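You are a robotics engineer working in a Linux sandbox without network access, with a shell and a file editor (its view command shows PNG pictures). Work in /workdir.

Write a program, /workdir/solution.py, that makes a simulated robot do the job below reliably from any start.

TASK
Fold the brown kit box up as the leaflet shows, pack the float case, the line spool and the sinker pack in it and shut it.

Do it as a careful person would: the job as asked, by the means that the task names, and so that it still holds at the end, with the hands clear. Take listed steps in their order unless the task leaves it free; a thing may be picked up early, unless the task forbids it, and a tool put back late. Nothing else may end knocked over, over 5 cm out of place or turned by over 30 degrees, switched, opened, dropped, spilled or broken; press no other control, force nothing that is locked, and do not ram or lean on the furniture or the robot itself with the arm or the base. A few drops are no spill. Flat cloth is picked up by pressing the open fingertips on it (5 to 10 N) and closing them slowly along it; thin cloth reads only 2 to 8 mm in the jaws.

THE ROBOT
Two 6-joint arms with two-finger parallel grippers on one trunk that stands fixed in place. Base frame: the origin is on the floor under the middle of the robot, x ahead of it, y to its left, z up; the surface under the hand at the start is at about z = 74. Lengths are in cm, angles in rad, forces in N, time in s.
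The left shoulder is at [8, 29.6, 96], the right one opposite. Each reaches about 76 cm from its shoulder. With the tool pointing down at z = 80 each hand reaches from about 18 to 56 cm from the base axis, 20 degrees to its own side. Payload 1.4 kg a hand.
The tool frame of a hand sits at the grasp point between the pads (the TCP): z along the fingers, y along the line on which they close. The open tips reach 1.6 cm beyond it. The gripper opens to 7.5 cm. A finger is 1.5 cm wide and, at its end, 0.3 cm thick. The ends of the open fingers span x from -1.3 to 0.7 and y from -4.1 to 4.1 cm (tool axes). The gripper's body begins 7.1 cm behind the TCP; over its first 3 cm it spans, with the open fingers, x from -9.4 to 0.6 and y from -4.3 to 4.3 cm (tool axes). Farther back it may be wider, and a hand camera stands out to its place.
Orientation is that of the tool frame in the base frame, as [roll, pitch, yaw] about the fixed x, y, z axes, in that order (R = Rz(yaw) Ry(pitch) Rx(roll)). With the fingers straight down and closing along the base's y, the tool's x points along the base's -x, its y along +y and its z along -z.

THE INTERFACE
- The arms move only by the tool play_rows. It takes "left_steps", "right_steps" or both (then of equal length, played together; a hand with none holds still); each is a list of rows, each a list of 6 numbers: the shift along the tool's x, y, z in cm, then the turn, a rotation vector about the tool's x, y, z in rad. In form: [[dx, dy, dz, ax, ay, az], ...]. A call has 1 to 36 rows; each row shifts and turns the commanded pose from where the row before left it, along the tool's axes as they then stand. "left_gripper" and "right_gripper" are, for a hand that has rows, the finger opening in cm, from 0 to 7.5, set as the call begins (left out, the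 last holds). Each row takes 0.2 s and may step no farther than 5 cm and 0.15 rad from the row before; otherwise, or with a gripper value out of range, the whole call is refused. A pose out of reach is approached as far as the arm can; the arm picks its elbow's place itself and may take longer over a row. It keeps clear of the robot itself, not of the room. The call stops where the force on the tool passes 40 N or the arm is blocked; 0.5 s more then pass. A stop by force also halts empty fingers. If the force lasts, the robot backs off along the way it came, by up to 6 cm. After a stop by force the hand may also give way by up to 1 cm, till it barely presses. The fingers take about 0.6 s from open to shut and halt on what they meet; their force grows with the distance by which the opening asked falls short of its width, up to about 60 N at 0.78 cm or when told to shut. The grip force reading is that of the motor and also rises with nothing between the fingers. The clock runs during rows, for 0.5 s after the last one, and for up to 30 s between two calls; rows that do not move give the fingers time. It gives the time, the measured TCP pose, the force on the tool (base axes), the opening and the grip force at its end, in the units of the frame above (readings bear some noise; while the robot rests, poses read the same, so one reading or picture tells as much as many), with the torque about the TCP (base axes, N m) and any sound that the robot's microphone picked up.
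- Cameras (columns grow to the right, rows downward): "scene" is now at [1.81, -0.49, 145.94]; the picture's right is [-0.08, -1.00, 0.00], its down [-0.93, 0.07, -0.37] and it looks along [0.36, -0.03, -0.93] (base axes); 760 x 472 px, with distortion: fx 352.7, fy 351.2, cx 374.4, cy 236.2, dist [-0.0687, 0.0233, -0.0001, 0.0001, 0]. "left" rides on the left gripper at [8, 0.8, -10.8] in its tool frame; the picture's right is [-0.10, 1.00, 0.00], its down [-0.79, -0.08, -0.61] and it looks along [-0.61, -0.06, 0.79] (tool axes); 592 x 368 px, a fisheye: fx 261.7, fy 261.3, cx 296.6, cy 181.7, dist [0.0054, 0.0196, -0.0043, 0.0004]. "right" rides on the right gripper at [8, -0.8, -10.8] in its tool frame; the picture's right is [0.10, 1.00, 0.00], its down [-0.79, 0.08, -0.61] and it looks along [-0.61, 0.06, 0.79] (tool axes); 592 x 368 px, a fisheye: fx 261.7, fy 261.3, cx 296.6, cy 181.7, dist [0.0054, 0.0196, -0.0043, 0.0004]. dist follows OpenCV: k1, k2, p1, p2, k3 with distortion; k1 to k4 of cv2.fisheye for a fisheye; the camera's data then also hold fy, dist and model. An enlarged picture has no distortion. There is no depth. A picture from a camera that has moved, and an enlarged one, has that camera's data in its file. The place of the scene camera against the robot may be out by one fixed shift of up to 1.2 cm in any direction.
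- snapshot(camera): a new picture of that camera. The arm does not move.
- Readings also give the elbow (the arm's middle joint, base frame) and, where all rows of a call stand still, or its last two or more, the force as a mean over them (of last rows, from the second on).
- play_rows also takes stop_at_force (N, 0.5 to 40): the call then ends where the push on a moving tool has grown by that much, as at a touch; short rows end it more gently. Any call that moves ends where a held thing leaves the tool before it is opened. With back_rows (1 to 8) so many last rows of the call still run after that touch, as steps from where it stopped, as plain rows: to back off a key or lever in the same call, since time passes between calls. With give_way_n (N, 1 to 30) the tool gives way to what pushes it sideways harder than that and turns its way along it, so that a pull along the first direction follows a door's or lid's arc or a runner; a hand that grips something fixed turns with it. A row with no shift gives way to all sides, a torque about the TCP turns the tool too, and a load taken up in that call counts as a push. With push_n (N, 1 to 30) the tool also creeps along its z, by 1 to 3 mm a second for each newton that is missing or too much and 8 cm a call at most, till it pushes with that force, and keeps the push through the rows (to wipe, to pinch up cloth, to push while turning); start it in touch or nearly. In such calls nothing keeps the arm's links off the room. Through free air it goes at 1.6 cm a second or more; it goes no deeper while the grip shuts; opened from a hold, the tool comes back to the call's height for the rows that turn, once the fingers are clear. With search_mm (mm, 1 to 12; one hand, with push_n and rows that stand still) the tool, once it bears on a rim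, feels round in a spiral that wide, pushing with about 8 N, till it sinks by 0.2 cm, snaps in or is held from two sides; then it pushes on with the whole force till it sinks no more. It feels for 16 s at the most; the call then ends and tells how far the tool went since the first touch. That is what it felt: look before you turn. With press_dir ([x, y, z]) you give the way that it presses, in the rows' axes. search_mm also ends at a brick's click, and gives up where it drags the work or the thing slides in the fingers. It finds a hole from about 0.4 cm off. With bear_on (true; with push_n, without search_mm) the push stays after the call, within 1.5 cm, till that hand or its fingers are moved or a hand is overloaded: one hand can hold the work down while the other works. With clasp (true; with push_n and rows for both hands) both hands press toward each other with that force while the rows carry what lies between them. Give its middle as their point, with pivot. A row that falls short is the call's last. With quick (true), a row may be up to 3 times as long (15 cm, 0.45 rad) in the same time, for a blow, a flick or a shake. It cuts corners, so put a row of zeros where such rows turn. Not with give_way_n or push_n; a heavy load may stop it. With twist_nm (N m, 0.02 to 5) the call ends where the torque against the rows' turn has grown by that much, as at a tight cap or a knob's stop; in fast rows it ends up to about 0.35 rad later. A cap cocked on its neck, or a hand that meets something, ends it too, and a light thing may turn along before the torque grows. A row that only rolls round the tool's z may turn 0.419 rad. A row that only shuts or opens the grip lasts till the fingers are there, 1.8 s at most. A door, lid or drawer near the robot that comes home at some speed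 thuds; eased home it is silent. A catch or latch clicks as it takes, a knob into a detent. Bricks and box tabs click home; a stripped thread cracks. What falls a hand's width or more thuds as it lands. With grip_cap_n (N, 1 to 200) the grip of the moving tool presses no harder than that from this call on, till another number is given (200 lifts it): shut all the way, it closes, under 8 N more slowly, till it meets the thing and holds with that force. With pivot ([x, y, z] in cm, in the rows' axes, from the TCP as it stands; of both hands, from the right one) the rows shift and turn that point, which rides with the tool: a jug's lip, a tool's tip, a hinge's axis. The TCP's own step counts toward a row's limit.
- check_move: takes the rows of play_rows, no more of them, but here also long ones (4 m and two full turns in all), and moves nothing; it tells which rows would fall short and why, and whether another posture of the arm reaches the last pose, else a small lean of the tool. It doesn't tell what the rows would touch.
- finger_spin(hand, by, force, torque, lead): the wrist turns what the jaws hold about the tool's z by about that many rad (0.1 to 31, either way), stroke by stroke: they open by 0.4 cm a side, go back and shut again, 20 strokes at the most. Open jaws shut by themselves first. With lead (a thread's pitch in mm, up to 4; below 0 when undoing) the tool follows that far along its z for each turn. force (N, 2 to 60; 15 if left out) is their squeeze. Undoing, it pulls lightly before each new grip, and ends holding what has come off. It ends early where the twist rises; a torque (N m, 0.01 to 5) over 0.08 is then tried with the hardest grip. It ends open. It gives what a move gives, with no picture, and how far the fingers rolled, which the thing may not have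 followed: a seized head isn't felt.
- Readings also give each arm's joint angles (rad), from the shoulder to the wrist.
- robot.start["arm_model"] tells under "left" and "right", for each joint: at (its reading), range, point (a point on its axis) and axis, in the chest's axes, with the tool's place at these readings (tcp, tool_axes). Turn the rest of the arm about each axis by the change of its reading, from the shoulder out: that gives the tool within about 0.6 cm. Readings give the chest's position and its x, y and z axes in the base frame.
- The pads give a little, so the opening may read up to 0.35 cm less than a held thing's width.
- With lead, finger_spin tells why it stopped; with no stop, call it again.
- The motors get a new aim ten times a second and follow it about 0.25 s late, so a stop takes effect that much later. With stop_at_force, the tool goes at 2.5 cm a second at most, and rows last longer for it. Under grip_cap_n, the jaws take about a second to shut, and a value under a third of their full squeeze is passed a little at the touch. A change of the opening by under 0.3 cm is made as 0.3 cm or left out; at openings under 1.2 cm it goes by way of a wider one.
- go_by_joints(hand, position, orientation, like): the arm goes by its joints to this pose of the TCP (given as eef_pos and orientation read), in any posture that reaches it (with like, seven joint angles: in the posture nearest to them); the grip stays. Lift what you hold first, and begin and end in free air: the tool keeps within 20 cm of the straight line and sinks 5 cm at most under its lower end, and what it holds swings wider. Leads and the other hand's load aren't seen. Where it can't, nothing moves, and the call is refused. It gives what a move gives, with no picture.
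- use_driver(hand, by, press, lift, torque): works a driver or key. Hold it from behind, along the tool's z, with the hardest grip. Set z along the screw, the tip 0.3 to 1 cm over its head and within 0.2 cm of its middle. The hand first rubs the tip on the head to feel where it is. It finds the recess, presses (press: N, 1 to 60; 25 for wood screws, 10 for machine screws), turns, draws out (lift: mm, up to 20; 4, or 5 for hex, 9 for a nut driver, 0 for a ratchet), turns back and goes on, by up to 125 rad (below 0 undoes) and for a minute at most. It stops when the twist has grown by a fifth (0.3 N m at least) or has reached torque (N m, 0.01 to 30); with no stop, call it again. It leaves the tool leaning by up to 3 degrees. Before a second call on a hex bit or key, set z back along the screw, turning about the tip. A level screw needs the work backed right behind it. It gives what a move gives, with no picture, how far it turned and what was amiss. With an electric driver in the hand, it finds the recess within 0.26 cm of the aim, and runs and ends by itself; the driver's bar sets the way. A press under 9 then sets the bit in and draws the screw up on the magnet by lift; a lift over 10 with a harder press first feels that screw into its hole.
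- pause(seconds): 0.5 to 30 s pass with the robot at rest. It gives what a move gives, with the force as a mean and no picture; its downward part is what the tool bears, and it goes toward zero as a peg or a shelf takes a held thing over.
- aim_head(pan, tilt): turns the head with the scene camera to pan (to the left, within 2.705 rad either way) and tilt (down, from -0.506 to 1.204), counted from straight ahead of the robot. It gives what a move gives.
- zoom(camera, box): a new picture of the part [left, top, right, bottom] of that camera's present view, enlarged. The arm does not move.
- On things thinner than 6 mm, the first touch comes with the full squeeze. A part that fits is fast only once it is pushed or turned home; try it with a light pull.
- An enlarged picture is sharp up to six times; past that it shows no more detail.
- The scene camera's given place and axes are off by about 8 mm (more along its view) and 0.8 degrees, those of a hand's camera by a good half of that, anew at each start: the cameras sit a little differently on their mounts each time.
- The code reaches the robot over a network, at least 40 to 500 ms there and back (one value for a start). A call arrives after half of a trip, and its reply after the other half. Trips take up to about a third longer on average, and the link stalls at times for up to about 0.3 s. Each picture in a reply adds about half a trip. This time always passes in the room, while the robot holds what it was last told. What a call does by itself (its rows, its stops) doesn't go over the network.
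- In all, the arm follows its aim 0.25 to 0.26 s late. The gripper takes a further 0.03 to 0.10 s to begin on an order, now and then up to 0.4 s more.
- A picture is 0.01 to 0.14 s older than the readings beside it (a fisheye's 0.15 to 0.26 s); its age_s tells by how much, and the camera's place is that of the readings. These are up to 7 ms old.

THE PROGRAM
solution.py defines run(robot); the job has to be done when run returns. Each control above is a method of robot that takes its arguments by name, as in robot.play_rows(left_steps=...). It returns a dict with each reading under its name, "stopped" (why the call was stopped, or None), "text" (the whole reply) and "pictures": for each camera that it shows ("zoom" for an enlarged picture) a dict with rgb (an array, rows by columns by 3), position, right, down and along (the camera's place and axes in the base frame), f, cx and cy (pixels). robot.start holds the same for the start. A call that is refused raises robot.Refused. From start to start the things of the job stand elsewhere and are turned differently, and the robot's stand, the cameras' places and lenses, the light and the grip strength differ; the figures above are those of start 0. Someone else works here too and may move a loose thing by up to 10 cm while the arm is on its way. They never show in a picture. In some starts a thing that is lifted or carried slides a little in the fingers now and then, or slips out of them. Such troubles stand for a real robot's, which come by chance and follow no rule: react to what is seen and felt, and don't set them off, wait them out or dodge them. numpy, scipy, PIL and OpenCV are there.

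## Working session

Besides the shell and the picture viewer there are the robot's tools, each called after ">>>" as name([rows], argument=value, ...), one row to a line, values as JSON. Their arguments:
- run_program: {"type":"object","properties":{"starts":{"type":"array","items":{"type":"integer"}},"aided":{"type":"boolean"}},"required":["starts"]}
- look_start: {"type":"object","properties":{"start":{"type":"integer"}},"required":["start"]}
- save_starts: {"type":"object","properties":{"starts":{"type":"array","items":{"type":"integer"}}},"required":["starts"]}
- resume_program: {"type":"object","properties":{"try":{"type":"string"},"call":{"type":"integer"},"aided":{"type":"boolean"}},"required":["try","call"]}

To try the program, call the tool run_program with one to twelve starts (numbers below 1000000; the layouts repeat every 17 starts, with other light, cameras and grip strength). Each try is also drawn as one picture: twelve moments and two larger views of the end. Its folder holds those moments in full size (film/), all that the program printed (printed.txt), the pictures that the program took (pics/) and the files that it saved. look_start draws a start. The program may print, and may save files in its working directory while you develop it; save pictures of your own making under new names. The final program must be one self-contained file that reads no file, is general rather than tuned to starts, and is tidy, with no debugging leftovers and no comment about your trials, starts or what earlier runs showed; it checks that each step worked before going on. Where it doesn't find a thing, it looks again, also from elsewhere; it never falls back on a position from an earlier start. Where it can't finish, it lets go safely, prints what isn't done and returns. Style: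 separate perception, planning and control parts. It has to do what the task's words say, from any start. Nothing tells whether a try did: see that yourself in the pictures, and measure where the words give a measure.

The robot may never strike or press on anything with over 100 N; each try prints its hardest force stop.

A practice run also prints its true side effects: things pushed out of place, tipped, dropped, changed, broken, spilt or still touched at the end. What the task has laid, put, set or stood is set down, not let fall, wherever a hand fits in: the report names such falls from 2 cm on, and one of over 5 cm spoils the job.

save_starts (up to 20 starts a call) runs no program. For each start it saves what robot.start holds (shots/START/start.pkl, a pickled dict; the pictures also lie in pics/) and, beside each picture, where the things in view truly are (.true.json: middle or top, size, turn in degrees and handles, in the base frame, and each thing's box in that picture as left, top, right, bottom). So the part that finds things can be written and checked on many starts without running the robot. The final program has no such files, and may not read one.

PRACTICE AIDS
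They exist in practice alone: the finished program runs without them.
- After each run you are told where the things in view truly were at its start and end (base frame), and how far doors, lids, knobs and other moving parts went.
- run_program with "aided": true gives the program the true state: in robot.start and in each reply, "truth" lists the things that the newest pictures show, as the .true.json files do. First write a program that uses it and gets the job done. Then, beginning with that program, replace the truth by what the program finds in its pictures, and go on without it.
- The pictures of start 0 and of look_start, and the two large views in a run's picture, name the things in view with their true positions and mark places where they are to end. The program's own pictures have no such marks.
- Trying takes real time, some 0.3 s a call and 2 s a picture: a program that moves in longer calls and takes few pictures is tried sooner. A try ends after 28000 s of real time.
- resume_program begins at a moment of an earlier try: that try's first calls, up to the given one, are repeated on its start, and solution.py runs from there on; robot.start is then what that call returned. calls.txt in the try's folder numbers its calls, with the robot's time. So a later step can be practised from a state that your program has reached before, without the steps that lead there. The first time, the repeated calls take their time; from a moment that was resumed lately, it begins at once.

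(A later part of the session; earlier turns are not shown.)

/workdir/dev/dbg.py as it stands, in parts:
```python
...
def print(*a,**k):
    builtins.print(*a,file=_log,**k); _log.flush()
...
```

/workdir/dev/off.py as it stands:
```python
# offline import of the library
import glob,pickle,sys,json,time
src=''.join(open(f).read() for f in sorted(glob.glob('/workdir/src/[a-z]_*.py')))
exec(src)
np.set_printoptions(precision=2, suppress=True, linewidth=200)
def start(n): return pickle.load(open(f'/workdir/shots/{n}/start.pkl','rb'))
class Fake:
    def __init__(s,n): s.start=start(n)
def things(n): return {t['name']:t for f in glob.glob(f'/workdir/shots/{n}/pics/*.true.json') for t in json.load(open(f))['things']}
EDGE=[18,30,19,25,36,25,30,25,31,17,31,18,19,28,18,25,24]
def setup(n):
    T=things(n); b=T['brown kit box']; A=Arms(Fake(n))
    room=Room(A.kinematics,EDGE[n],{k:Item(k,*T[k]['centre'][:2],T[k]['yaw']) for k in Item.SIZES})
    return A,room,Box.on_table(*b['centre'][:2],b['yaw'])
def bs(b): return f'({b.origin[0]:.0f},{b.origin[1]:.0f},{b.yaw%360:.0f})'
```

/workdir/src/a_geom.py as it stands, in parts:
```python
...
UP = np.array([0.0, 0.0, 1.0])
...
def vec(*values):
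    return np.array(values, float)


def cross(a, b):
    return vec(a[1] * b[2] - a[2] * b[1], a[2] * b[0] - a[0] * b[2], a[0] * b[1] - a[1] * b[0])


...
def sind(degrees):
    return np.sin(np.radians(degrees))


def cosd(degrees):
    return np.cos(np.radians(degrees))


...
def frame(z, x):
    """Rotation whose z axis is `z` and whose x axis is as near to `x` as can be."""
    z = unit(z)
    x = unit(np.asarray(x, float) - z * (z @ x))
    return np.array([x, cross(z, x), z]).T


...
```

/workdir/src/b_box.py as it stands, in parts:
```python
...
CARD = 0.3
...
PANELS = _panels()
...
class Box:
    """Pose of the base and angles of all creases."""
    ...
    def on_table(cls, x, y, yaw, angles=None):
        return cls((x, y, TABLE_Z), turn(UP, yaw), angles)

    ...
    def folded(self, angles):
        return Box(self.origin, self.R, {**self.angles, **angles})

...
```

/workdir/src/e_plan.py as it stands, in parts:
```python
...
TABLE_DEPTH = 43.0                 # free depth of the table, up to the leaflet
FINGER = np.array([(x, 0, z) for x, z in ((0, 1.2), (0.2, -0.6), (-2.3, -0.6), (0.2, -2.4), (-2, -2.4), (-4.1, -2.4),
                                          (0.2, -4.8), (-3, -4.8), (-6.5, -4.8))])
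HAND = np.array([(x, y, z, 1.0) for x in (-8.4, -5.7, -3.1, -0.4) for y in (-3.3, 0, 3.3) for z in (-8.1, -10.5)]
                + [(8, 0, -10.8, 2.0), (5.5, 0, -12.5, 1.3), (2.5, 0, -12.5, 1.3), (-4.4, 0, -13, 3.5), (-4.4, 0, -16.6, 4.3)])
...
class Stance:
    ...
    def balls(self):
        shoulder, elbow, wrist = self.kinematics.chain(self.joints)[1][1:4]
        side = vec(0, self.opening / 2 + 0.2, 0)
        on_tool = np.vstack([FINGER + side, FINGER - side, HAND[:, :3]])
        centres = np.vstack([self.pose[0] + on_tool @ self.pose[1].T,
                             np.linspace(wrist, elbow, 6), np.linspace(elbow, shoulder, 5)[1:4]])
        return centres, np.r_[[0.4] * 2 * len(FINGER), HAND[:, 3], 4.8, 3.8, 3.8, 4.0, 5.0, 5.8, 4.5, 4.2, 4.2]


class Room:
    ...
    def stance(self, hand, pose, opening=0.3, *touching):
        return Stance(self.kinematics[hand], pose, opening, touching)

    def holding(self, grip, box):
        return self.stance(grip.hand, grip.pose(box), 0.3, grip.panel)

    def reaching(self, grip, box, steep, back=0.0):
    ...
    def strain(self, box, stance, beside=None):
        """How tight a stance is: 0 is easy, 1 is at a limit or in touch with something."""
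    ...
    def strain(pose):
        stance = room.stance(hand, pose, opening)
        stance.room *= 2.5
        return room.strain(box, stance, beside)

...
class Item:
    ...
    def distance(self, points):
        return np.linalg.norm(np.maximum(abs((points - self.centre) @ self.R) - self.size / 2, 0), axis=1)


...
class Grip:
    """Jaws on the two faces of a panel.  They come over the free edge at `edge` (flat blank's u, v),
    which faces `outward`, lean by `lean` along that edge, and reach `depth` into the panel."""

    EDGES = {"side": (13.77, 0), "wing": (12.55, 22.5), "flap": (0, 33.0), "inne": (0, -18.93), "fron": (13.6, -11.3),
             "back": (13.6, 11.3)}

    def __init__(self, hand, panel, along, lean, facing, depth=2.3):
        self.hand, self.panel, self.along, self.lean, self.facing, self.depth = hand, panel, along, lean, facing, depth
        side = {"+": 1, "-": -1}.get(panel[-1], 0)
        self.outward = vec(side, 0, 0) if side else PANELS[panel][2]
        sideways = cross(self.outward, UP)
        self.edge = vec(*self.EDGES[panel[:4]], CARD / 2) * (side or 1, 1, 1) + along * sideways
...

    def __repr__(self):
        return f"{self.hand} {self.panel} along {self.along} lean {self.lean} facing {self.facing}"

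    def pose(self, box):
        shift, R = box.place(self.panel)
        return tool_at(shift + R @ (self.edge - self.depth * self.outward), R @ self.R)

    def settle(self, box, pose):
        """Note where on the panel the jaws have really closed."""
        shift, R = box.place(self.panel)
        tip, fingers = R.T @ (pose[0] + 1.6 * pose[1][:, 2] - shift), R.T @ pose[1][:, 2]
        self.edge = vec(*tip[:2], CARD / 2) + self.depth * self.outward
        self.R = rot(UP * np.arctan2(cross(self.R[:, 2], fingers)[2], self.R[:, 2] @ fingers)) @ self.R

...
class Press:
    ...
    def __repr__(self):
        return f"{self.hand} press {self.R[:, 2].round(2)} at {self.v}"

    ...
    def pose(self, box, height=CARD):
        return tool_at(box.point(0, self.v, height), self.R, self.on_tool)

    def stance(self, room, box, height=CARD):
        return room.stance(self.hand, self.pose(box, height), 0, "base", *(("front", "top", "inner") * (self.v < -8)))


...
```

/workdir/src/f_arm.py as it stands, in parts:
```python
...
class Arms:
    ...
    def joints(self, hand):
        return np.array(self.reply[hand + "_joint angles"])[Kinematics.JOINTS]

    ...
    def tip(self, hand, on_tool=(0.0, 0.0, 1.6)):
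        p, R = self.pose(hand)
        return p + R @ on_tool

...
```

```bash
cd /workdir; python3 - <<'E'
p='src/e_plan.py'; s=open(p).read()
a=s.index('    EDGES = {'); b=s.index('    def __repr__(self):\n        return f"{self.hand} {self.panel}')
s=s[:a]+'''    EDGES = {"side": (13.77, 0), "wing": (12.55, 22.5), "flap": (0, 33.0), "inner": (0, -18.93), "front": (0, -13.25),
             "front ear": (13.6, -11.3), "back ear": (13.6, 11.3)}

    def __init__(self, hand, panel, along, lean, facing, depth=2.3):
        self.hand, self.panel, self.along, self.lean, self.facing, self.depth = hand, panel, along, lean, facing, depth
        side = {"+": 1, "-": -1}.get(panel[-1], 0)
        self.outward = vec(side, 0, 0) if side else PANELS[panel][2]
        sideways = cross(self.outward, UP)
        middle = CARD / 2 + 0.34 * (panel == "front")
        self.edge = vec(*self.EDGES[panel.rstrip("+-")], middle) * (side or 1, 1, 1) + along * sideways
        self.R = frame(-self.outward * cosd(lean) - sideways * sind(lean), sideways * facing)

'''+s[b:]
s=s.replace("self.edge = vec(*tip[:2], CARD / 2) + self.depth * self.outward","self.edge = vec(*tip[:2], self.edge[2]) + self.depth * self.outward")
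s=s.replace('''        return self.stance(grip.hand, grip.pose(box), 0.3, grip.panel)
''','''        double = ("top", "inner", "front ear+", "front ear-") * (grip.panel == "front")
        return self.stance(grip.hand, grip.pose(box), 0.3, grip.panel, *double)
''')
open(p,'w').write(s)
E
cat > dev/t18.py <<'E'
exec(open('/workdir/dev/off.py').read())
A,room,box=setup(3)
DONE={'side+':89,'side-':89,'front ear+':90,'front ear-':90,'back ear+':85,'back ear-':85,'front':90,'top':82,'inner':97,'back':53,'lid':8,'flap':5}
box=Box.on_table(40,1,180).folded(DONE)
hand='right'
for panel,sg in (('wing+',-1),('wing-',1)):
  res=[]
  for yaw in (150,180,210):
   for dx,dy in ((0,0),(6,0),(0,6),(6,6),(-5,0),(-5,6)):
    place=Box.on_table(40+dx,1+dy,yaw,box.angles)
    for lam in (0,15,30,45,60,75,90):
     for facing in (1,-1):
      g=Grip(hand,panel,sg*min(3.0,lam/20),sg*lam,facing,2.3)
      for B in (35,53,80):
        o=[room.strain(st,room.holding(g,st)) for st in (place.folded({panel:a,'back':B if a>100 else 53}) for a in (0,25,85,148))]
        res.append((round(max(o[1:]),2),bs(place),g,B,np.round(o,2)))
  res.sort(key=lambda r:r[0]+0.01*r[4][0]); print(panel,sum(r[0]<0.85 for r in res)); [print(*r) for r in res[:8]]
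  print(Grip(hand,panel,sg*3,sg*60,1).edge,Grip(hand,panel,sg*3,sg*60,1).R[:,2])
res=[]
for yaw in (150,180,210):
   for dx,dy in ((0,0),(6,0),(0,6),(6,6),(-5,0),(-5,6),(0,-8),(6,-8)):
    place=Box.on_table(40+dx,1+dy,yaw,box.angles).folded({'wing+':86,'wing-':86})
    for lam in (-45,-30,-15,0,15,30,45):
     for facing in (1,-1):
      g=Grip(hand,'flap',lam/15,lam,facing,2.3)
      for B,L in ((53,0),(40,0),(25,0)):
        o=[room.strain(st,room.holding(g,st)) for st in (place.folded({'flap':a,**({'back':B,'lid':L} if a>100 else {})}) for a in (5,73,125))]
        res.append((round(max(o),2),bs(place),g,B,np.round(o,2)))
res.sort(key=lambda r:r[0]-r[3]/200); print(sum(r[0]<0.85 for r in res)); [print(*r) for r in res[:12]]
E
python3 dev/t18.py
```

```text
wing+ 27
0.58 (40,1,150) right wing+ along -3.0 lean -90 facing -1 53 [0.   0.   0.31 0.58]
0.58 (40,1,150) right wing+ along -3.0 lean -90 facing -1 80 [0.   0.   0.31 0.58]
0.58 (46,1,150) right wing+ along -3.0 lean -90 facing -1 35 [0.   0.   0.31 0.58]
0.58 (46,1,150) right wing+ along -3.0 lean -90 facing -1 53 [0.   0.   0.31 0.58]
0.58 (46,1,150) right wing+ along -3.0 lean -90 facing -1 80 [0.   0.   0.31 0.58]
0.58 (40,7,150) right wing+ along -3.0 lean -90 facing -1 53 [0.   0.   0.31 0.58]
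0.58 (40,7,150) right wing+ along -3.0 lean -90 facing -1 80 [0.   0.   0.31 0.58]
0.58 (46,7,150) right wing+ along -3.0 lean -90 facing -1 35 [0.   0.   0.31 0.58]
[12.55 25.5   0.15] [-0.5  -0.87  0.  ]
wing- 21
0.58 (40,1,150) right wing- along 3.0 lean 90 facing 1 35 [0.   0.   0.31 0.58]
0.58 (40,1,150) right wing- along 3.0 lean 90 facing 1 53 [0.   0.   0.31 0.58]
0.58 (40,1,150) right wing- along 3.0 lean 90 facing 1 80 [0.   0.   0.31 0.58]
0.58 (46,1,150) right wing- along 3.0 lean 90 facing 1 35 [0.   0.   0.31 0.58]
0.58 (46,1,150) right wing- along 3.0 lean 90 facing 1 53 [0.   0.   0.31 0.58]
0.58 (46,1,150) right wing- along 3.0 lean 90 facing 1 80 [0.   0.   0.31 0.58]
0.58 (40,7,150) right wing- along 3.0 lean 90 facing 1 35 [0.   0.   0.31 0.58]
0.58 (40,7,150) right wing- along 3.0 lean 90 facing 1 53 [0.   0.   0.31 0.58]
[-12.55  25.5    0.15] [ 0.5  -0.87  0.  ]
81
0.0 (35,1,210) right flap along 1.0 lean 15 facing 1 40 [0. 0. 0.]
0.0 (35,7,210) right flap along 1.0 lean 15 facing 1 40 [0. 0. 0.]
0.07 (40,7,210) right flap along 1.0 lean 15 facing 1 40 [0.07 0.   0.  ]
0.0 (40,-7,180) right flap along 1.0 lean 15 facing 1 25 [0. 0. 0.]
0.0 (46,-7,180) right flap along 1.0 lean 15 facing 1 25 [0. 0. 0.]
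0.0 (35,1,210) right flap along 1.0 lean 15 facing 1 25 [0. 0. 0.]
0.0 (35,7,210) right flap along 1.0 lean 15 facing 1 25 [0. 0. 0.]
0.07 (40,7,210) right flap along 1.0 lean 15 facing 1 25 [0.07 0.   0.  ]
0.19 (40,1,210) right flap along 1.0 lean 15 facing 1 40 [0.19 0.   0.  ]
0.29 (40,1,210) right flap along 2.0 lean 30 facing 1 53 [0.   0.   0.29]
0.29 (46,1,210) right flap along 2.0 lean 30 facing 1 53 [0.   0.   0.29]
0.29 (40,7,210) right flap along 2.0 lean 30 facing 1 53 [0.   0.   0.29]
```

```bash
cd /workdir; python3 - <<'E'
p='src/e_plan.py'; s=open(p).read()
s=s.replace('''FINGER = np.array([(x, 0, z) for x, z in ((0, 1.2), (0.2, -0.6), (-2.3, -0.6), (0.2, -2.4), (-2, -2.4), (-4.1, -2.4),
                                          (0.2, -4.8), (-3, -4.8), (-6.5, -4.8))])''','''FINGER = np.array([(0, 0.2, 1.2), (0.2, 0.4, -0.6), (-2.3, 0.2, -0.6), (0.2, 0.8, -2.4), (-2, 0.7, -2.4), (-4.1, 0.2, -2.4),
                   (0.2, 1.4, -4.8), (-3, 1.4, -4.8), (-6.5, 0.2, -4.8)])''')
s=s.replace('''        side = vec(0, self.opening / 2 + 0.2, 0)
        on_tool = np.vstack([FINGER + side, FINGER - side, HAND[:, :3]])''','''        finger = FINGER + (0, self.opening / 2, 0)
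        on_tool = np.vstack([finger, finger * (1, -1, 1), HAND[:, :3]])''')
open(p,'w').write(s)
E
cat > dev/t18.py <<'E'
exec(open('/workdir/dev/off.py').read())
A,room,box=setup(3)
DONE={'side+':89,'side-':89,'front ear+':90,'front ear-':90,'back ear+':85,'back ear-':85,'front':90,'top':82,'inner':97,'back':53,'lid':8,'flap':0}
box=Box.on_table(40,1,180).folded(DONE)
hand='right'
def why(st,s):
    c,r=s.balls; d=st.distance(c[:47],s.touching)-r[:47]; d[:18]+=1; i=d.argmin()
    return f'{d[i]:.1f}@{i} rm{s.room:.2f} r{np.degrees(s.joints[5]):.0f} y{np.degrees(s.joints[4]):.0f}'
for panel,sg in (('wing+',-1),('wing-',1)):
  for yaw in (180,):
    place=Box.on_table(40,1,yaw,box.angles)
    for lam in (45,60,75,90):
     for facing in (1,-1):
      g=Grip(hand,panel,sg*2.3,sg*lam,facing,1.7)
      print(g,*[why(st,room.holding(g,st)) for st in (place.folded({panel:a}) for a in (0,85,148))],sep=' | ')
E
python3 dev/t18.py
```

```text
right wing+ along -2.3 lean -45 facing 1 | 3.1@2 rm0.18 r38 y90 | 3.0@11 rm-0.06 r122 y105 | -0.1@34 rm-0.61 r153 y78
right wing+ along -2.3 lean -45 facing -1 | 3.4@0 rm-0.11 r-124 y111 | 3.3@0 rm0.33 r-46 y103 | 1.2@36 rm-0.31 r-23 y75
right wing+ along -2.3 lean -60 facing 1 | 2.3@2 rm0.40 r30 y75 | 1.6@5 rm0.11 r112 y92 | -0.2@40 rm-0.63 r154 y73
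right wing+ along -2.3 lean -60 facing -1 | 3.3@0 rm-0.29 r-135 y88 | 3.3@0 rm0.49 r-53 y92 | 0.2@36 rm0.03 r-21 y71
right wing+ along -2.3 lean -75 facing 1 | 0.8@8 rm0.64 r21 y66 | 1.0@5 rm0.26 r103 y77 | 0.3@40 rm-0.66 r156 y67
right wing+ along -2.3 lean -75 facing -1 | 3.3@9 rm-0.52 r-148 y71 | 3.2@0 rm0.63 r-60 y79 | 0.1@36 rm0.35 r-19 y66
right wing+ along -2.3 lean -90 facing 1 | 0.5@20 rm0.75 r12 y62 | 0.5@34 rm0.41 r95 y61 | 0.5@38 rm-0.73 r160 y62
right wing+ along -2.3 lean -90 facing -1 | 2.2@42 rm-0.77 r-162 y62 | 1.9@38 rm0.73 r-67 y64 | 0.5@15 rm0.68 r-15 y62
right wing- along 2.3 lean 45 facing 1 | 3.4@0 rm-2.44 r-15 y63 | 3.3@9 rm-0.32 r-54 y102 | 1.2@40 rm0.15 r-109 y109
right wing- along 2.3 lean 45 facing -1 | 3.1@2 rm-1.38 r163 y65 | 3.0@2 rm-0.09 r117 y103 | -0.1@30 rm1.00 r59 y102
right wing- along 2.3 lean 60 facing 1 | 3.3@0 rm-1.63 r-8 y61 | 3.3@9 rm-0.02 r-60 y90 | 0.2@40 rm0.06 r-115 y91
right wing- along 2.3 lean 60 facing -1 | 2.3@2 rm-0.91 r170 y62 | 1.6@14 rm0.13 r110 y90 | -0.2@36 rm1.03 r54 y86
right wing- along 2.3 lean 75 facing 1 | 3.3@0 rm-0.71 r-1 y60 | 3.2@9 rm0.24 r-64 y76 | 0.1@40 rm-0.08 r-123 y75
right wing- along 2.3 lean 75 facing -1 | 0.8@17 rm-1.06 r179 y60 | 1.0@14 rm0.22 r105 y76 | 0.3@36 rm0.78 r47 y72
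right wing- along 2.3 lean 90 facing 1 | 2.2@42 rm0.23 r7 y61 | 1.9@38 rm0.42 r-68 y62 | 0.5@6 rm-0.26 r-133 y62
right wing- along 2.3 lean 90 facing -1 | 0.5@20 rm-0.93 r-171 y61 | 0.5@30 rm0.30 r101 y61 | 0.5@36 rm0.47 r39 y61
```

```bash
cd /workdir; ls; ls src dev; wc -l src/*; cat dev/b.sh
```

```text
dev
old
pics
runs
shots
solution.py
src
start0
tmp
dev:
addcal.py
b.sh
data.py
dbg.py
e1.py
e2.py
e3.py
e4.py
e5.py
e6.py
e7.py
e8.py
e9.py
kin0.py
last.sh
lib0.py
mont.py
off.py
start0.py
t1.py
t10.py
t11.py
t12.py
t13.py
t14.py
t15.py
t16.py
t17.py
t18.py
t2.py
t3.py
t4.py
t5.py
t6.py
t7.py
t8.py
t9.py
util.py
vis0.py
x1.py
x2.py
x3.py
x4.py
x5.py
x6.py
x7.py
x8.py

src:
a_geom.py
b_box.py
c_vision.py
d_kin.py
e_plan.py
f_arm.py
g_eyes.py
h_job.py
i_steps.py
   85 src/a_geom.py
  129 src/b_box.py
  115 src/c_vision.py
  108 src/d_kin.py
  510 src/e_plan.py
   97 src/f_arm.py
   20 src/g_eyes.py
   63 src/h_job.py
  158 src/i_steps.py
 1285 total
#!/bin/bash
# b.sh experiment [run call]
cd /workdir
python3 - "$2" "$3" > tmp/state.py <<'P'
import sys,pickle,glob
if sys.argv[1]:
    d=glob.glob('runs/'+sys.argv[1]+'*')[0]; n=int(sys.argv[2])
    print('STATE =',repr((n,pickle.load(open(d+'/states.pkl','rb'))[n])))
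else: print('STATE = None')
P
cat src/[a-z]_*.py dev/start0.py dev/data.py tmp/state.py dev/dbg.py "$1" > solution.py; python3 -c "import ast;ast.parse(open('solution.py').read())"
```

```bash
cd /workdir; cat src/a_geom.py src/b_box.py
```

```text
import functools
import itertools

import cv2
import numpy as np
from scipy.ndimage import map_coordinates
from scipy.optimize import least_squares
from scipy.spatial.transform import Rotation

# ======================================================================================
# Geometry helpers.  A pose is a pair (position, rotation matrix); lengths are in cm.
# ======================================================================================

HANDS = ("left", "right")
UP = np.array([0.0, 0.0, 1.0])
TABLE_Z = 74.0


class Trouble(Exception):
    """A step could not be done or did not have its effect."""


def other(hand):
    return "right" if hand == "left" else "left"


def vec(*values):
    return np.array(values, float)


def cross(a, b):
    return vec(a[1] * b[2] - a[2] * b[1], a[2] * b[0] - a[0] * b[2], a[0] * b[1] - a[1] * b[0])


def unit(v):
    return np.asarray(v, float) / np.linalg.norm(v)


def sind(degrees):
    return np.sin(np.radians(degrees))


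def cosd(degrees):
    return np.cos(np.radians(degrees))


def rot(w):
    """Rotation matrix of a rotation vector."""
    return cv2.Rodrigues(np.asarray(w, float))[0]


def turn(axis, degrees):
    return rot(unit(axis) * np.radians(degrees))


def rotvec(R):
    return Rotation.from_matrix(R).as_rotvec()


def frame(z, x):
    """Rotation whose z axis is `z` and whose x axis is as near to `x` as can be."""
    z = unit(z)
    x = unit(np.asarray(x, float) - z * (z @ x))
    return np.array([x, cross(z, x), z]).T


def straight(a, b, step=3.0, angle=0.12, rows=1):
    """Evenly spaced poses from `a` (left out) to `b`."""
    w = rotvec(a[1].T @ b[1])
    n = max(rows, int(np.ceil(max(np.linalg.norm(b[0] - a[0]) / step, np.linalg.norm(w) / angle))))
    return [(a[0] + (b[0] - a[0]) * i / n, a[1] @ rot(w * i / n)) for i in range(1, n + 1)]


def tool_at(point, R, on_tool=(0.0, 0.0, 1.6)):
    """Tool pose that brings the tool's point `on_tool` (default: the fingertips) to `point`."""
    return np.asarray(point, float) - R @ np.asarray(on_tool, float), R


def shifted(pose, by):
    return pose[0] + by, pose[1]


def backed(pose, distance):
    return pose[0] - distance * pose[1][:, 2], pose[1]


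# ======================================================================================
# The kit box.  Its frame: origin on the table under the base's middle, v toward the lid,
# u across, z up.  Panels are given as they lie in the flat blank; angles are in degrees.
# ======================================================================================

CARD = 0.3


def _panels():
    """name -> (parent, a point of the crease, direction away from the crease, outline)."""
    def mirrored(half):
        return half + [(-u, v) for u, v in half[::-1]]

    table = {
        "base": (None, (0, 0), (0, 1), mirrored([(8.65, -8.15), (8.65, 8.15)])),
        "front": ("base", (0, -8.15), (0, -1), mirrored([(8.8, -13.25), (8.8, -8.15)])),
        "top": ("front", (0, -13.25), (0, -1), mirrored([(8.4, -13.93), (8.4, -13.25)])),
        "inner": ("top", (0, -13.93), (0, -1), mirrored(
            [(3.05, -18.93), (3.15, -19.22), (6.4, -19.22), (6.5, -18.93), (8.1, -18.93), (8.4, -13.93)])),
        "back": ("base", (0, 8.15), (0, 1), mirrored([(8.65, 8.15), (8.65, 13.26)])),
        "lid": ("back", (0, 13.26), (0, 1), mirrored([(8.3, 13.26), (8.3, 28.55)])),
        "flap": ("lid", (0, 28.55), (0, 1), mirrored([(7.75, 28.55), (6.6, 33.0)])),
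    }
    wall = [(8.65, -7.9), (13.77, -7.9), (13.77, 7.9), (8.65, 7.9)]
    ear = [(8.97, 7.82), (13.6, 7.82), (13.6, 11.8), (12.65, 13.8), (8.97, 13.8)]
    wing = [(8.2, 13.95), (9.3, 14.15), (10.2, 14.75), (11.4, 16.4), (12.55, 18.75), (12.55, 26.35), (8.2, 28.0)]
    for s, tag in ((1, "+"), (-1, "-")):
        table["side" + tag] = ("base", (8.65 * s, 0), (s, 0), [(s * u, v) for u, v in wall])
        table["wing" + tag] = ("lid", (8.2 * s, 22), (s, 0), [(s * u, v) for u, v in wing])
        for e, end in ((-1, "front"), (1, "back")):
            table[f"{end} ear{tag}"] = ("side" + tag, (11.3 * s, 7.82 * e), (0, e), [(s * u, e * v) for u, v in ear])
    return {name: (parent, vec(*at, CARD / 2), vec(*out, 0), np.array(outline, float))
            for name, (parent, at, out, outline) in table.items()}


PANELS = _panels()
CREASES = [name for name in PANELS if name != "base"]


def _solid(outline):
    """A panel as half-spaces: its two faces first, then the sides of its convex hull."""
    hull = cv2.convexHull(outline.astype(np.float32))[:, 0].astype(float)
    side = np.roll(hull, -1, 0) - hull
    out = np.column_stack([side[:, 1], -side[:, 0], 0 * side[:, 0]]) / np.linalg.norm(side, axis=1)[:, None]
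    return np.vstack([UP, -UP, out]), np.r_[CARD, 0, (out[:, :2] * hull).sum(1)]


SOLIDS = {name: _solid(outline) for name, (*_, outline) in PANELS.items()}


class Box:
    """Pose of the base and angles of all creases."""

    def __init__(self, origin, R, angles=None):
        self.origin, self.R = np.asarray(origin, float), R
        self.angles = dict(angles or dict.fromkeys(CREASES, 0.0))
        self.placed = {"base": (self.origin, R)}

    @classmethod
    def on_table(cls, x, y, yaw, angles=None):
        return cls((x, y, TABLE_Z), turn(UP, yaw), angles)

    @property
    def yaw(self):
        return np.degrees(np.arctan2(self.R[1, 0] - self.R[0, 1], self.R[0, 0] + self.R[1, 1]))

    def point(self, *uvz):
        return self.origin + self.R @ vec(*uvz)

    def way(self, *uvz):
        return self.R @ vec(*uvz)

    def local(self, points):
        return (points - self.origin) @ self.R

    def folded(self, angles):
        return Box(self.origin, self.R, {**self.angles, **angles})

    def moved(self, by=(0, 0, 0), R=np.eye(3), about=None):
        about = self.origin if about is None else about
        return Box(about + R @ (self.origin - about) + by, R @ self.R, self.angles)

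    def place(self, name):
        """The shift and rotation that take a panel from the flat blank to where it is."""
        if name not in self.placed:
            parent, at, out, _ = PANELS[name]
            shift, R = self.place(parent)
            folded = R @ rot(vec(out[1], -out[0], 0) * np.radians(self.angles[name]))
            self.placed[name] = (shift + R @ at - folded @ at, folded)
        return self.placed[name]

    @property
    def placements(self):
        return {name: self.place(name) for name in PANELS}

    def on_panel(self, panel, u, v, z=CARD / 2):
        shift, R = self.place(panel)
        return shift + R @ vec(u, v, z)

    def corners(self):
        return np.vstack([shift + PANELS[name][3] @ R[:, :2].T for name, (shift, R) in self.placements.items()])

    def distance(self, points, without=()):
        """Roughly how far each point is from the nearest panel."""
        return np.min([((points - shift) @ (R @ SOLIDS[name][0].T) - SOLIDS[name][1]).max(1)
                       for name, (shift, R) in self.placements.items() if name not in without], 0)

    def carried(self, before, after):
        """This box after the rigid motion that takes the base of `before` to that of `after`."""
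        return self.moved(after.origin - before.origin, after.R @ before.R.T, before.origin)

    def toward(self, goal, share):
        R = rot(rotvec(goal.R @ self.R.T) * share) @ self.R
        return Box(self.origin + (goal.origin - self.origin) * share, R,
                   {name: a + (goal.angles[name] - a) * share for name, a in self.angles.items()})

    def levelled(self):
        return Box.on_table(*self.origin[:2], self.yaw, self.angles)

    def rolled(self, side, degrees):
        """Tipped on the table about a line along v, so that the given side goes up."""
        low = "side+" if side * degrees < 0 else "side-"
        u = (13.77 if degrees > 0 and self.angles[low] < 20 else 8.8) * (1 if low == "side+" else -1)
        return self.moved(R=turn(self.way(0, -side, 0), degrees), about=self.point(u, 0, 0))

    def pitched(self, degrees):
        """Tipped on the table about the lid's crease, so that the front goes up."""
        return self.moved(R=turn(self.way(-1, 0, 0), degrees), about=self.point(0, 13.26, 0))
```

```bash
cd /workdir; cat src/c_vision.py src/d_kin.py
```

```text
# ======================================================================================
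# Perception: cameras, and fitting the box model to a picture
# ======================================================================================

def project(camera, points):
    """Pixel coordinates of points in the base frame."""
    q = np.asarray(points, float) - camera["position"]
    x, y, z = q @ camera["right"], q @ camera["down"], q @ camera["along"]
    k = camera.get("dist")
    if camera.get("model") == "fisheye":
        r = np.hypot(x, y) + 1e-12
        t = np.arctan2(r, z)
        scale = t * np.polyval([*k[::-1], 1], t * t) / r
    else:
        scale = 1 / np.maximum(z, 1e-3)
        if camera.get("model") == "radial":
            scale = scale * np.polyval([k[4], k[1], k[0], 1], np.minimum((x * x + y * y) * scale ** 2, 2.5))
    return np.stack([camera["cx"] + camera["f"] * x * scale,
                     camera["cy"] + camera.get("fy", camera["f"]) * y * scale], -1)


def sample(image, uv):
    return map_coordinates(image, [uv[..., 1], uv[..., 0]], order=1, mode="nearest")


def _panel_rims(spacing=0.5):
    """Points along the rims of both faces of each panel: panel's number, point, direction."""
    rows = []
    for i, (*_, outline) in enumerate(PANELS.values()):
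        for a, b in zip(outline, np.roll(outline, -1, 0)):
            length = np.linalg.norm(b - a)
            if length > 0.9:
                rows += [(i, *(a + (b - a) * t / length), z, *((b - a) / length), 0)
                         for t in np.linspace(0.3, length - 0.3, int(length / spacing)) for z in (0, CARD)]
    rows = np.array(rows)
    return rows[:, 0].astype(int), rows[:, 1:4], rows[:, 4:]


RIM_PANEL, RIM_POINT, RIM_WAY = _panel_rims()


def cast(box, eye, targets):
    """First hit of the rays from `eye` through `targets`: panel (-1: none), face, ray parameter."""
    panel, face, depth = np.full(len(targets), -1), np.zeros(len(targets), int), np.full(len(targets), np.inf)
    for i, (name, (t, R)) in enumerate(box.placements.items()):
        normals, offsets = SOLIDS[name]
        rate = (targets - eye) @ (R @ normals.T) + 1e-12
        reach = (offsets - normals @ (R.T @ (eye - t))) / rate
        entering = np.where(rate < 0, reach, -np.inf)
        enter, leave = entering.max(1), np.where(rate > 0, reach, np.inf).min(1)
        hit = (enter < leave) & (enter > 0) & (enter < depth)
        panel[hit], face[hit], depth[hit] = i, np.minimum(entering.argmax(1), 2)[hit], enter[hit]
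    return panel, face, depth


def rim_points(box, which=slice(None), flat=RIM_POINT):
    shifts, turns = (np.array(x)[RIM_PANEL[which]] for x in zip(*box.placements.values()))
    return shifts + np.einsum("nij,nj->ni", turns, flat[which])


def silhouette(box, camera):
    """Rim points that stand against the background: their numbers, pixels and outward normals."""
    eye, points = camera["position"], rim_points(box)
    across = np.cross(rim_points(box, flat=RIM_POINT + RIM_WAY) - points, points - eye)
    across /= np.linalg.norm(across, axis=1)[:, None] + 1e-9
    one, two = (cast(box, eye, points + s * 0.04 * across)[0] for s in (1, -1))
    across *= np.where(one < 0, 1, -1)[:, None]
    keep = np.flatnonzero(((one < 0) != (two < 0)) & (cast(box, eye, points + 0.35 * across)[0] < 0))
    uv = project(camera, points[keep])
    way = project(camera, rim_points(box, keep, RIM_POINT + 0.05 * RIM_WAY)) - uv
    normal = way[:, ::-1] * (1, -1) / (np.linalg.norm(way, axis=1)[:, None] + 1e-9)
    normal *= np.sign((normal * (project(camera, points[keep] + 0.05 * across[keep]) - uv)).sum(1))[:, None]
    height, width = camera["rgb"].shape[:2]
    inside = (uv > 4).all(1) & (uv < (width - 5, height - 5)).all(1)
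    return keep[inside], uv[inside], normal[inside]


def fit_box(camera, box, spread=None, shift=1.0, tilt=0.1, reaches=(40, 20, 10, 5, 3, 3)):
    """Fit the box to a picture, in the frame in which that picture's camera is given."""
    spread = spread or {}
    rgb = camera["rgb"].astype(np.float32)
    redness = cv2.GaussianBlur(rgb[..., 0] - rgb[..., 1], (0, 0), 0.8)
    light = cv2.GaussianBlur(rgb.sum(2), (0, 0), 0.8) + 20
    pivot = camera["position"] + camera["along"] * np.linalg.norm(box.origin - camera["position"])
    sigma = np.r_[[shift] * 3, [tilt] * 3, list(spread.values())]

    def moved(x):
        R = rot(x[3:6])
        angles = dict(box.angles, **{name: box.angles[name] + d for name, d in zip(spread, x[6:])})
        return Box(pivot + R @ (box.origin - pivot) + x[:3], R @ box.R, angles)

    x = np.zeros(len(sigma))
    for reach in reaches:
        which, uv, normal = silhouette(moved(x), camera)
        steps = np.arange(-reach - 2, reach + 2.01, 0.5)
        line = uv[:, None] + steps[None, :, None] * normal[:, None]
        red = sample(redness, line)
        hue = red / sample(light, line)
        drop = red[:, 2:-6] - red[:, 6:-2]
        score = np.where((hue[:, :-8] > 0.025) & (hue[:, 8:] < -0.02), drop, 0) * np.exp(-0.5 * (steps[4:-4] / reach) ** 2)
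        i, k = np.arange(len(uv)), np.clip(score.argmax(1), 1, score.shape[1] - 2)
        a, b, c = drop[i, k - 1], drop[i, k], drop[i, k + 1]
        offset = steps[4:-4][k] + 0.25 * np.clip((a - c) / (a - 2 * b + c - 1e-6), -1, 1)
        good = score.max(1) > 6
        which, seen, normal = which[good], (uv + offset[:, None] * normal)[good], normal[good]
        noise = max(0.5, reach / 6)

        def misfit(x):
            return np.r_[((project(camera, rim_points(moved(x), which)) - seen) * normal).sum(1) / noise, x / sigma]

        result = least_squares(misfit, x, x_scale=sigma, loss="soft_l1" if reach > 8 else "cauchy", max_nfev=12)
        x = result.x
    return moved(x), int((abs(result.fun[:len(which)]) < 2).sum())


# ======================================================================================
# Planning: kinematics
# ======================================================================================

class Kinematics:
    """One arm: a base joint, three parallel pitch joints, a wrist yaw and a roll."""

    JOINTS = [0, 1, 3, 4, 5, 6]
    STIFFNESS = vec(80, 80, 80, 10, 10, 10) * 100     # N cm / rad

    def __init__(self, start, hand):
        model, chest = start["arm_model"][hand], np.array(start["chest axes"]).T
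        origin = np.array(start["chest position"])
        self.limits = self.ranges = np.array(model["range"])[self.JOINTS]
        self.points = np.array(model["point"])[self.JOINTS] @ chest.T + origin
        self.axes = np.array([unit(chest @ a) for a in np.array(model["axis"])[self.JOINTS]])
        self.tool = (chest @ model["tcp"] + origin,
                     Rotation.from_matrix(chest @ np.array(model["tool_axes"]).T).as_matrix())
        self.tool, self.points, self.axes = self.chain(-np.array(model["at"])[self.JOINTS])
        self.wrist = self.points[4] + self.axes[4] * (self.axes[4] @ (self.points[5] - self.points[4]))
        ahead = unit(cross(self.axes[1], UP))
        self.plane = np.column_stack([ahead, cross(UP, ahead), UP])
        self.in_plane = [complex(*((p - self.points[0]) @ self.plane)[[2, 0]]) for p in (*self.points[1:4], self.wrist)]

    def chain(self, q):
        """Tool pose, and a point and the direction of each joint's axis."""
        R, t, points, axes = np.eye(3), np.zeros(3), np.zeros((6, 3)), np.zeros((6, 3))
        for i in range(6):
            points[i], axes[i] = R @ self.points[i] + t, R @ self.axes[i]
            step = rot(axes[i] * q[i])
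            R, t = step @ R, step @ (t - points[i]) + points[i]
        return (R @ self.tool[0] + t, R @ self.tool[1]), points, axes

    def pose(self, q):
        return self.chain(q)[0]

    def solve(self, pose):
        """Elbow-up joint angles of a tool pose, and their least distance from a limit (rad)."""
        D = pose[1] @ self.tool[1].T
        wrist = pose[0] + D @ (self.wrist - self.tool[0]) - self.points[0]
        F = self.plane
        x, y, z = wrist @ F
        heading = np.arctan2(y, x)
        M = rot(-UP * heading) @ F.T @ D @ F
        s = np.sign(self.axes[4] @ F[:, 0])
        yaw = np.arccos(np.clip(M[1, 1], -1, 1))
        pitch, roll = np.arctan2(s * M[0, 1], s * M[2, 1]), np.arctan2(s * M[1, 0], -s * M[1, 2])
        shoulder, elbow, joint, centre = self.in_plane
        upper, fore = elbow - shoulder, joint - elbow
        span = complex(z, np.hypot(x, y)) - (centre - joint) * np.exp(1j * pitch) - shoulder
        cosine = (abs(span) ** 2 - abs(upper) ** 2 - abs(fore) ** 2) / (2 * abs(upper) * abs(fore))
        bend = np.arccos(np.clip(cosine, -1, 1))
        q2 = bend - np.angle(fore / upper)
        q1 = np.angle(span / (upper + fore * np.exp(1j * q2)))
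        q = vec(heading * np.sign(self.axes[0] @ UP), q1, q2, pitch - q1 - q2, yaw, roll)
        q = (q + np.pi) % (2 * np.pi) - np.pi
        room = min((q - self.limits[:, 0]).min(), (self.limits[:, 1] - q).min())
        return q, min(room, 2 * (0.97 - cosine))

    def offset(self, pose, q, by):
        """The tool pose `pose`, which belongs to the joint angles `q`, with the joints turned on by `by`."""
        before, after = self.pose(q), self.pose(q + by)
        return pose[0] + after[0] - before[0], after[1] @ before[1].T @ pose[1]

    def pushing(self, pose, force, at=None):
        """The aim under which the soft arm stands at `pose` and exerts `force` at `at`."""
        q, _ = self.solve(pose)
        _, points, axes = self.chain(q)
        at = pose[0] + 1.6 * pose[1][:, 2] if at is None else at
        return self.offset(pose, q, np.cross(axes, at - points) @ force / self.STIFFNESS)


class Calibration:
    """An arm's errors: the zeros of its joints, and the shift and turn of its camera on the mount."""

    SPREAD = np.repeat([0.02, 0.05, 0.35, 0.006], 3)
    CAMERA = vec(8, 0, -10.8)

    def __init__(self, kinematics, errors=np.zeros(12)):
        self.kinematics, self.errors, self.zeros = kinematics, errors, errors[:6]

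    def view(self, read, joints):
        """The motion (shift, rotation) that takes what the camera sees at these readings to where it is."""
        p, R = self.kinematics.offset(read, joints, self.zeros)
        D = R @ rot(self.errors[9:]) @ read[1].T
        return p + R @ (self.CAMERA + self.errors[6:9]) - D @ (read[0] + read[1] @ self.CAMERA), D


def calibrate(kinematics, sightings, box, doubt=(2, 2, 0.03)):
    """Both arms' calibrations and the box's place, from (hand, read pose, joints, box as seen) sightings."""
    def unpack(x):
        arms = {hand: Calibration(kinematics[hand], x[12 * i:12 * i + 12]) for i, hand in enumerate(HANDS)}
        return arms, box.moved((*x[24:26], 0), rot(UP * x[26]))

    def misfit(x):
        arms, place = unpack(x)
        rows = []
        for hand, read, joints, seen in sightings:
            shift, D = arms[hand].view(read, joints)
            near = vec(*box.local(read[0])[:2], 0)
            rows += [(shift + D @ seen.point(*near) - place.point(*near)) / 0.15,
                     np.degrees(rotvec(D @ seen.R @ place.R.T)) / 0.4]
        return np.concatenate(rows + [x / spread])

    spread = np.r_[Calibration.SPREAD, Calibration.SPREAD, doubt]
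    result = least_squares(misfit, 0 * spread, x_scale=spread, loss="soft_l1", max_nfev=15)
    return (*unpack(result.x), np.linalg.norm(result.fun[:-len(spread)].reshape(-1, 6), axis=1))
```

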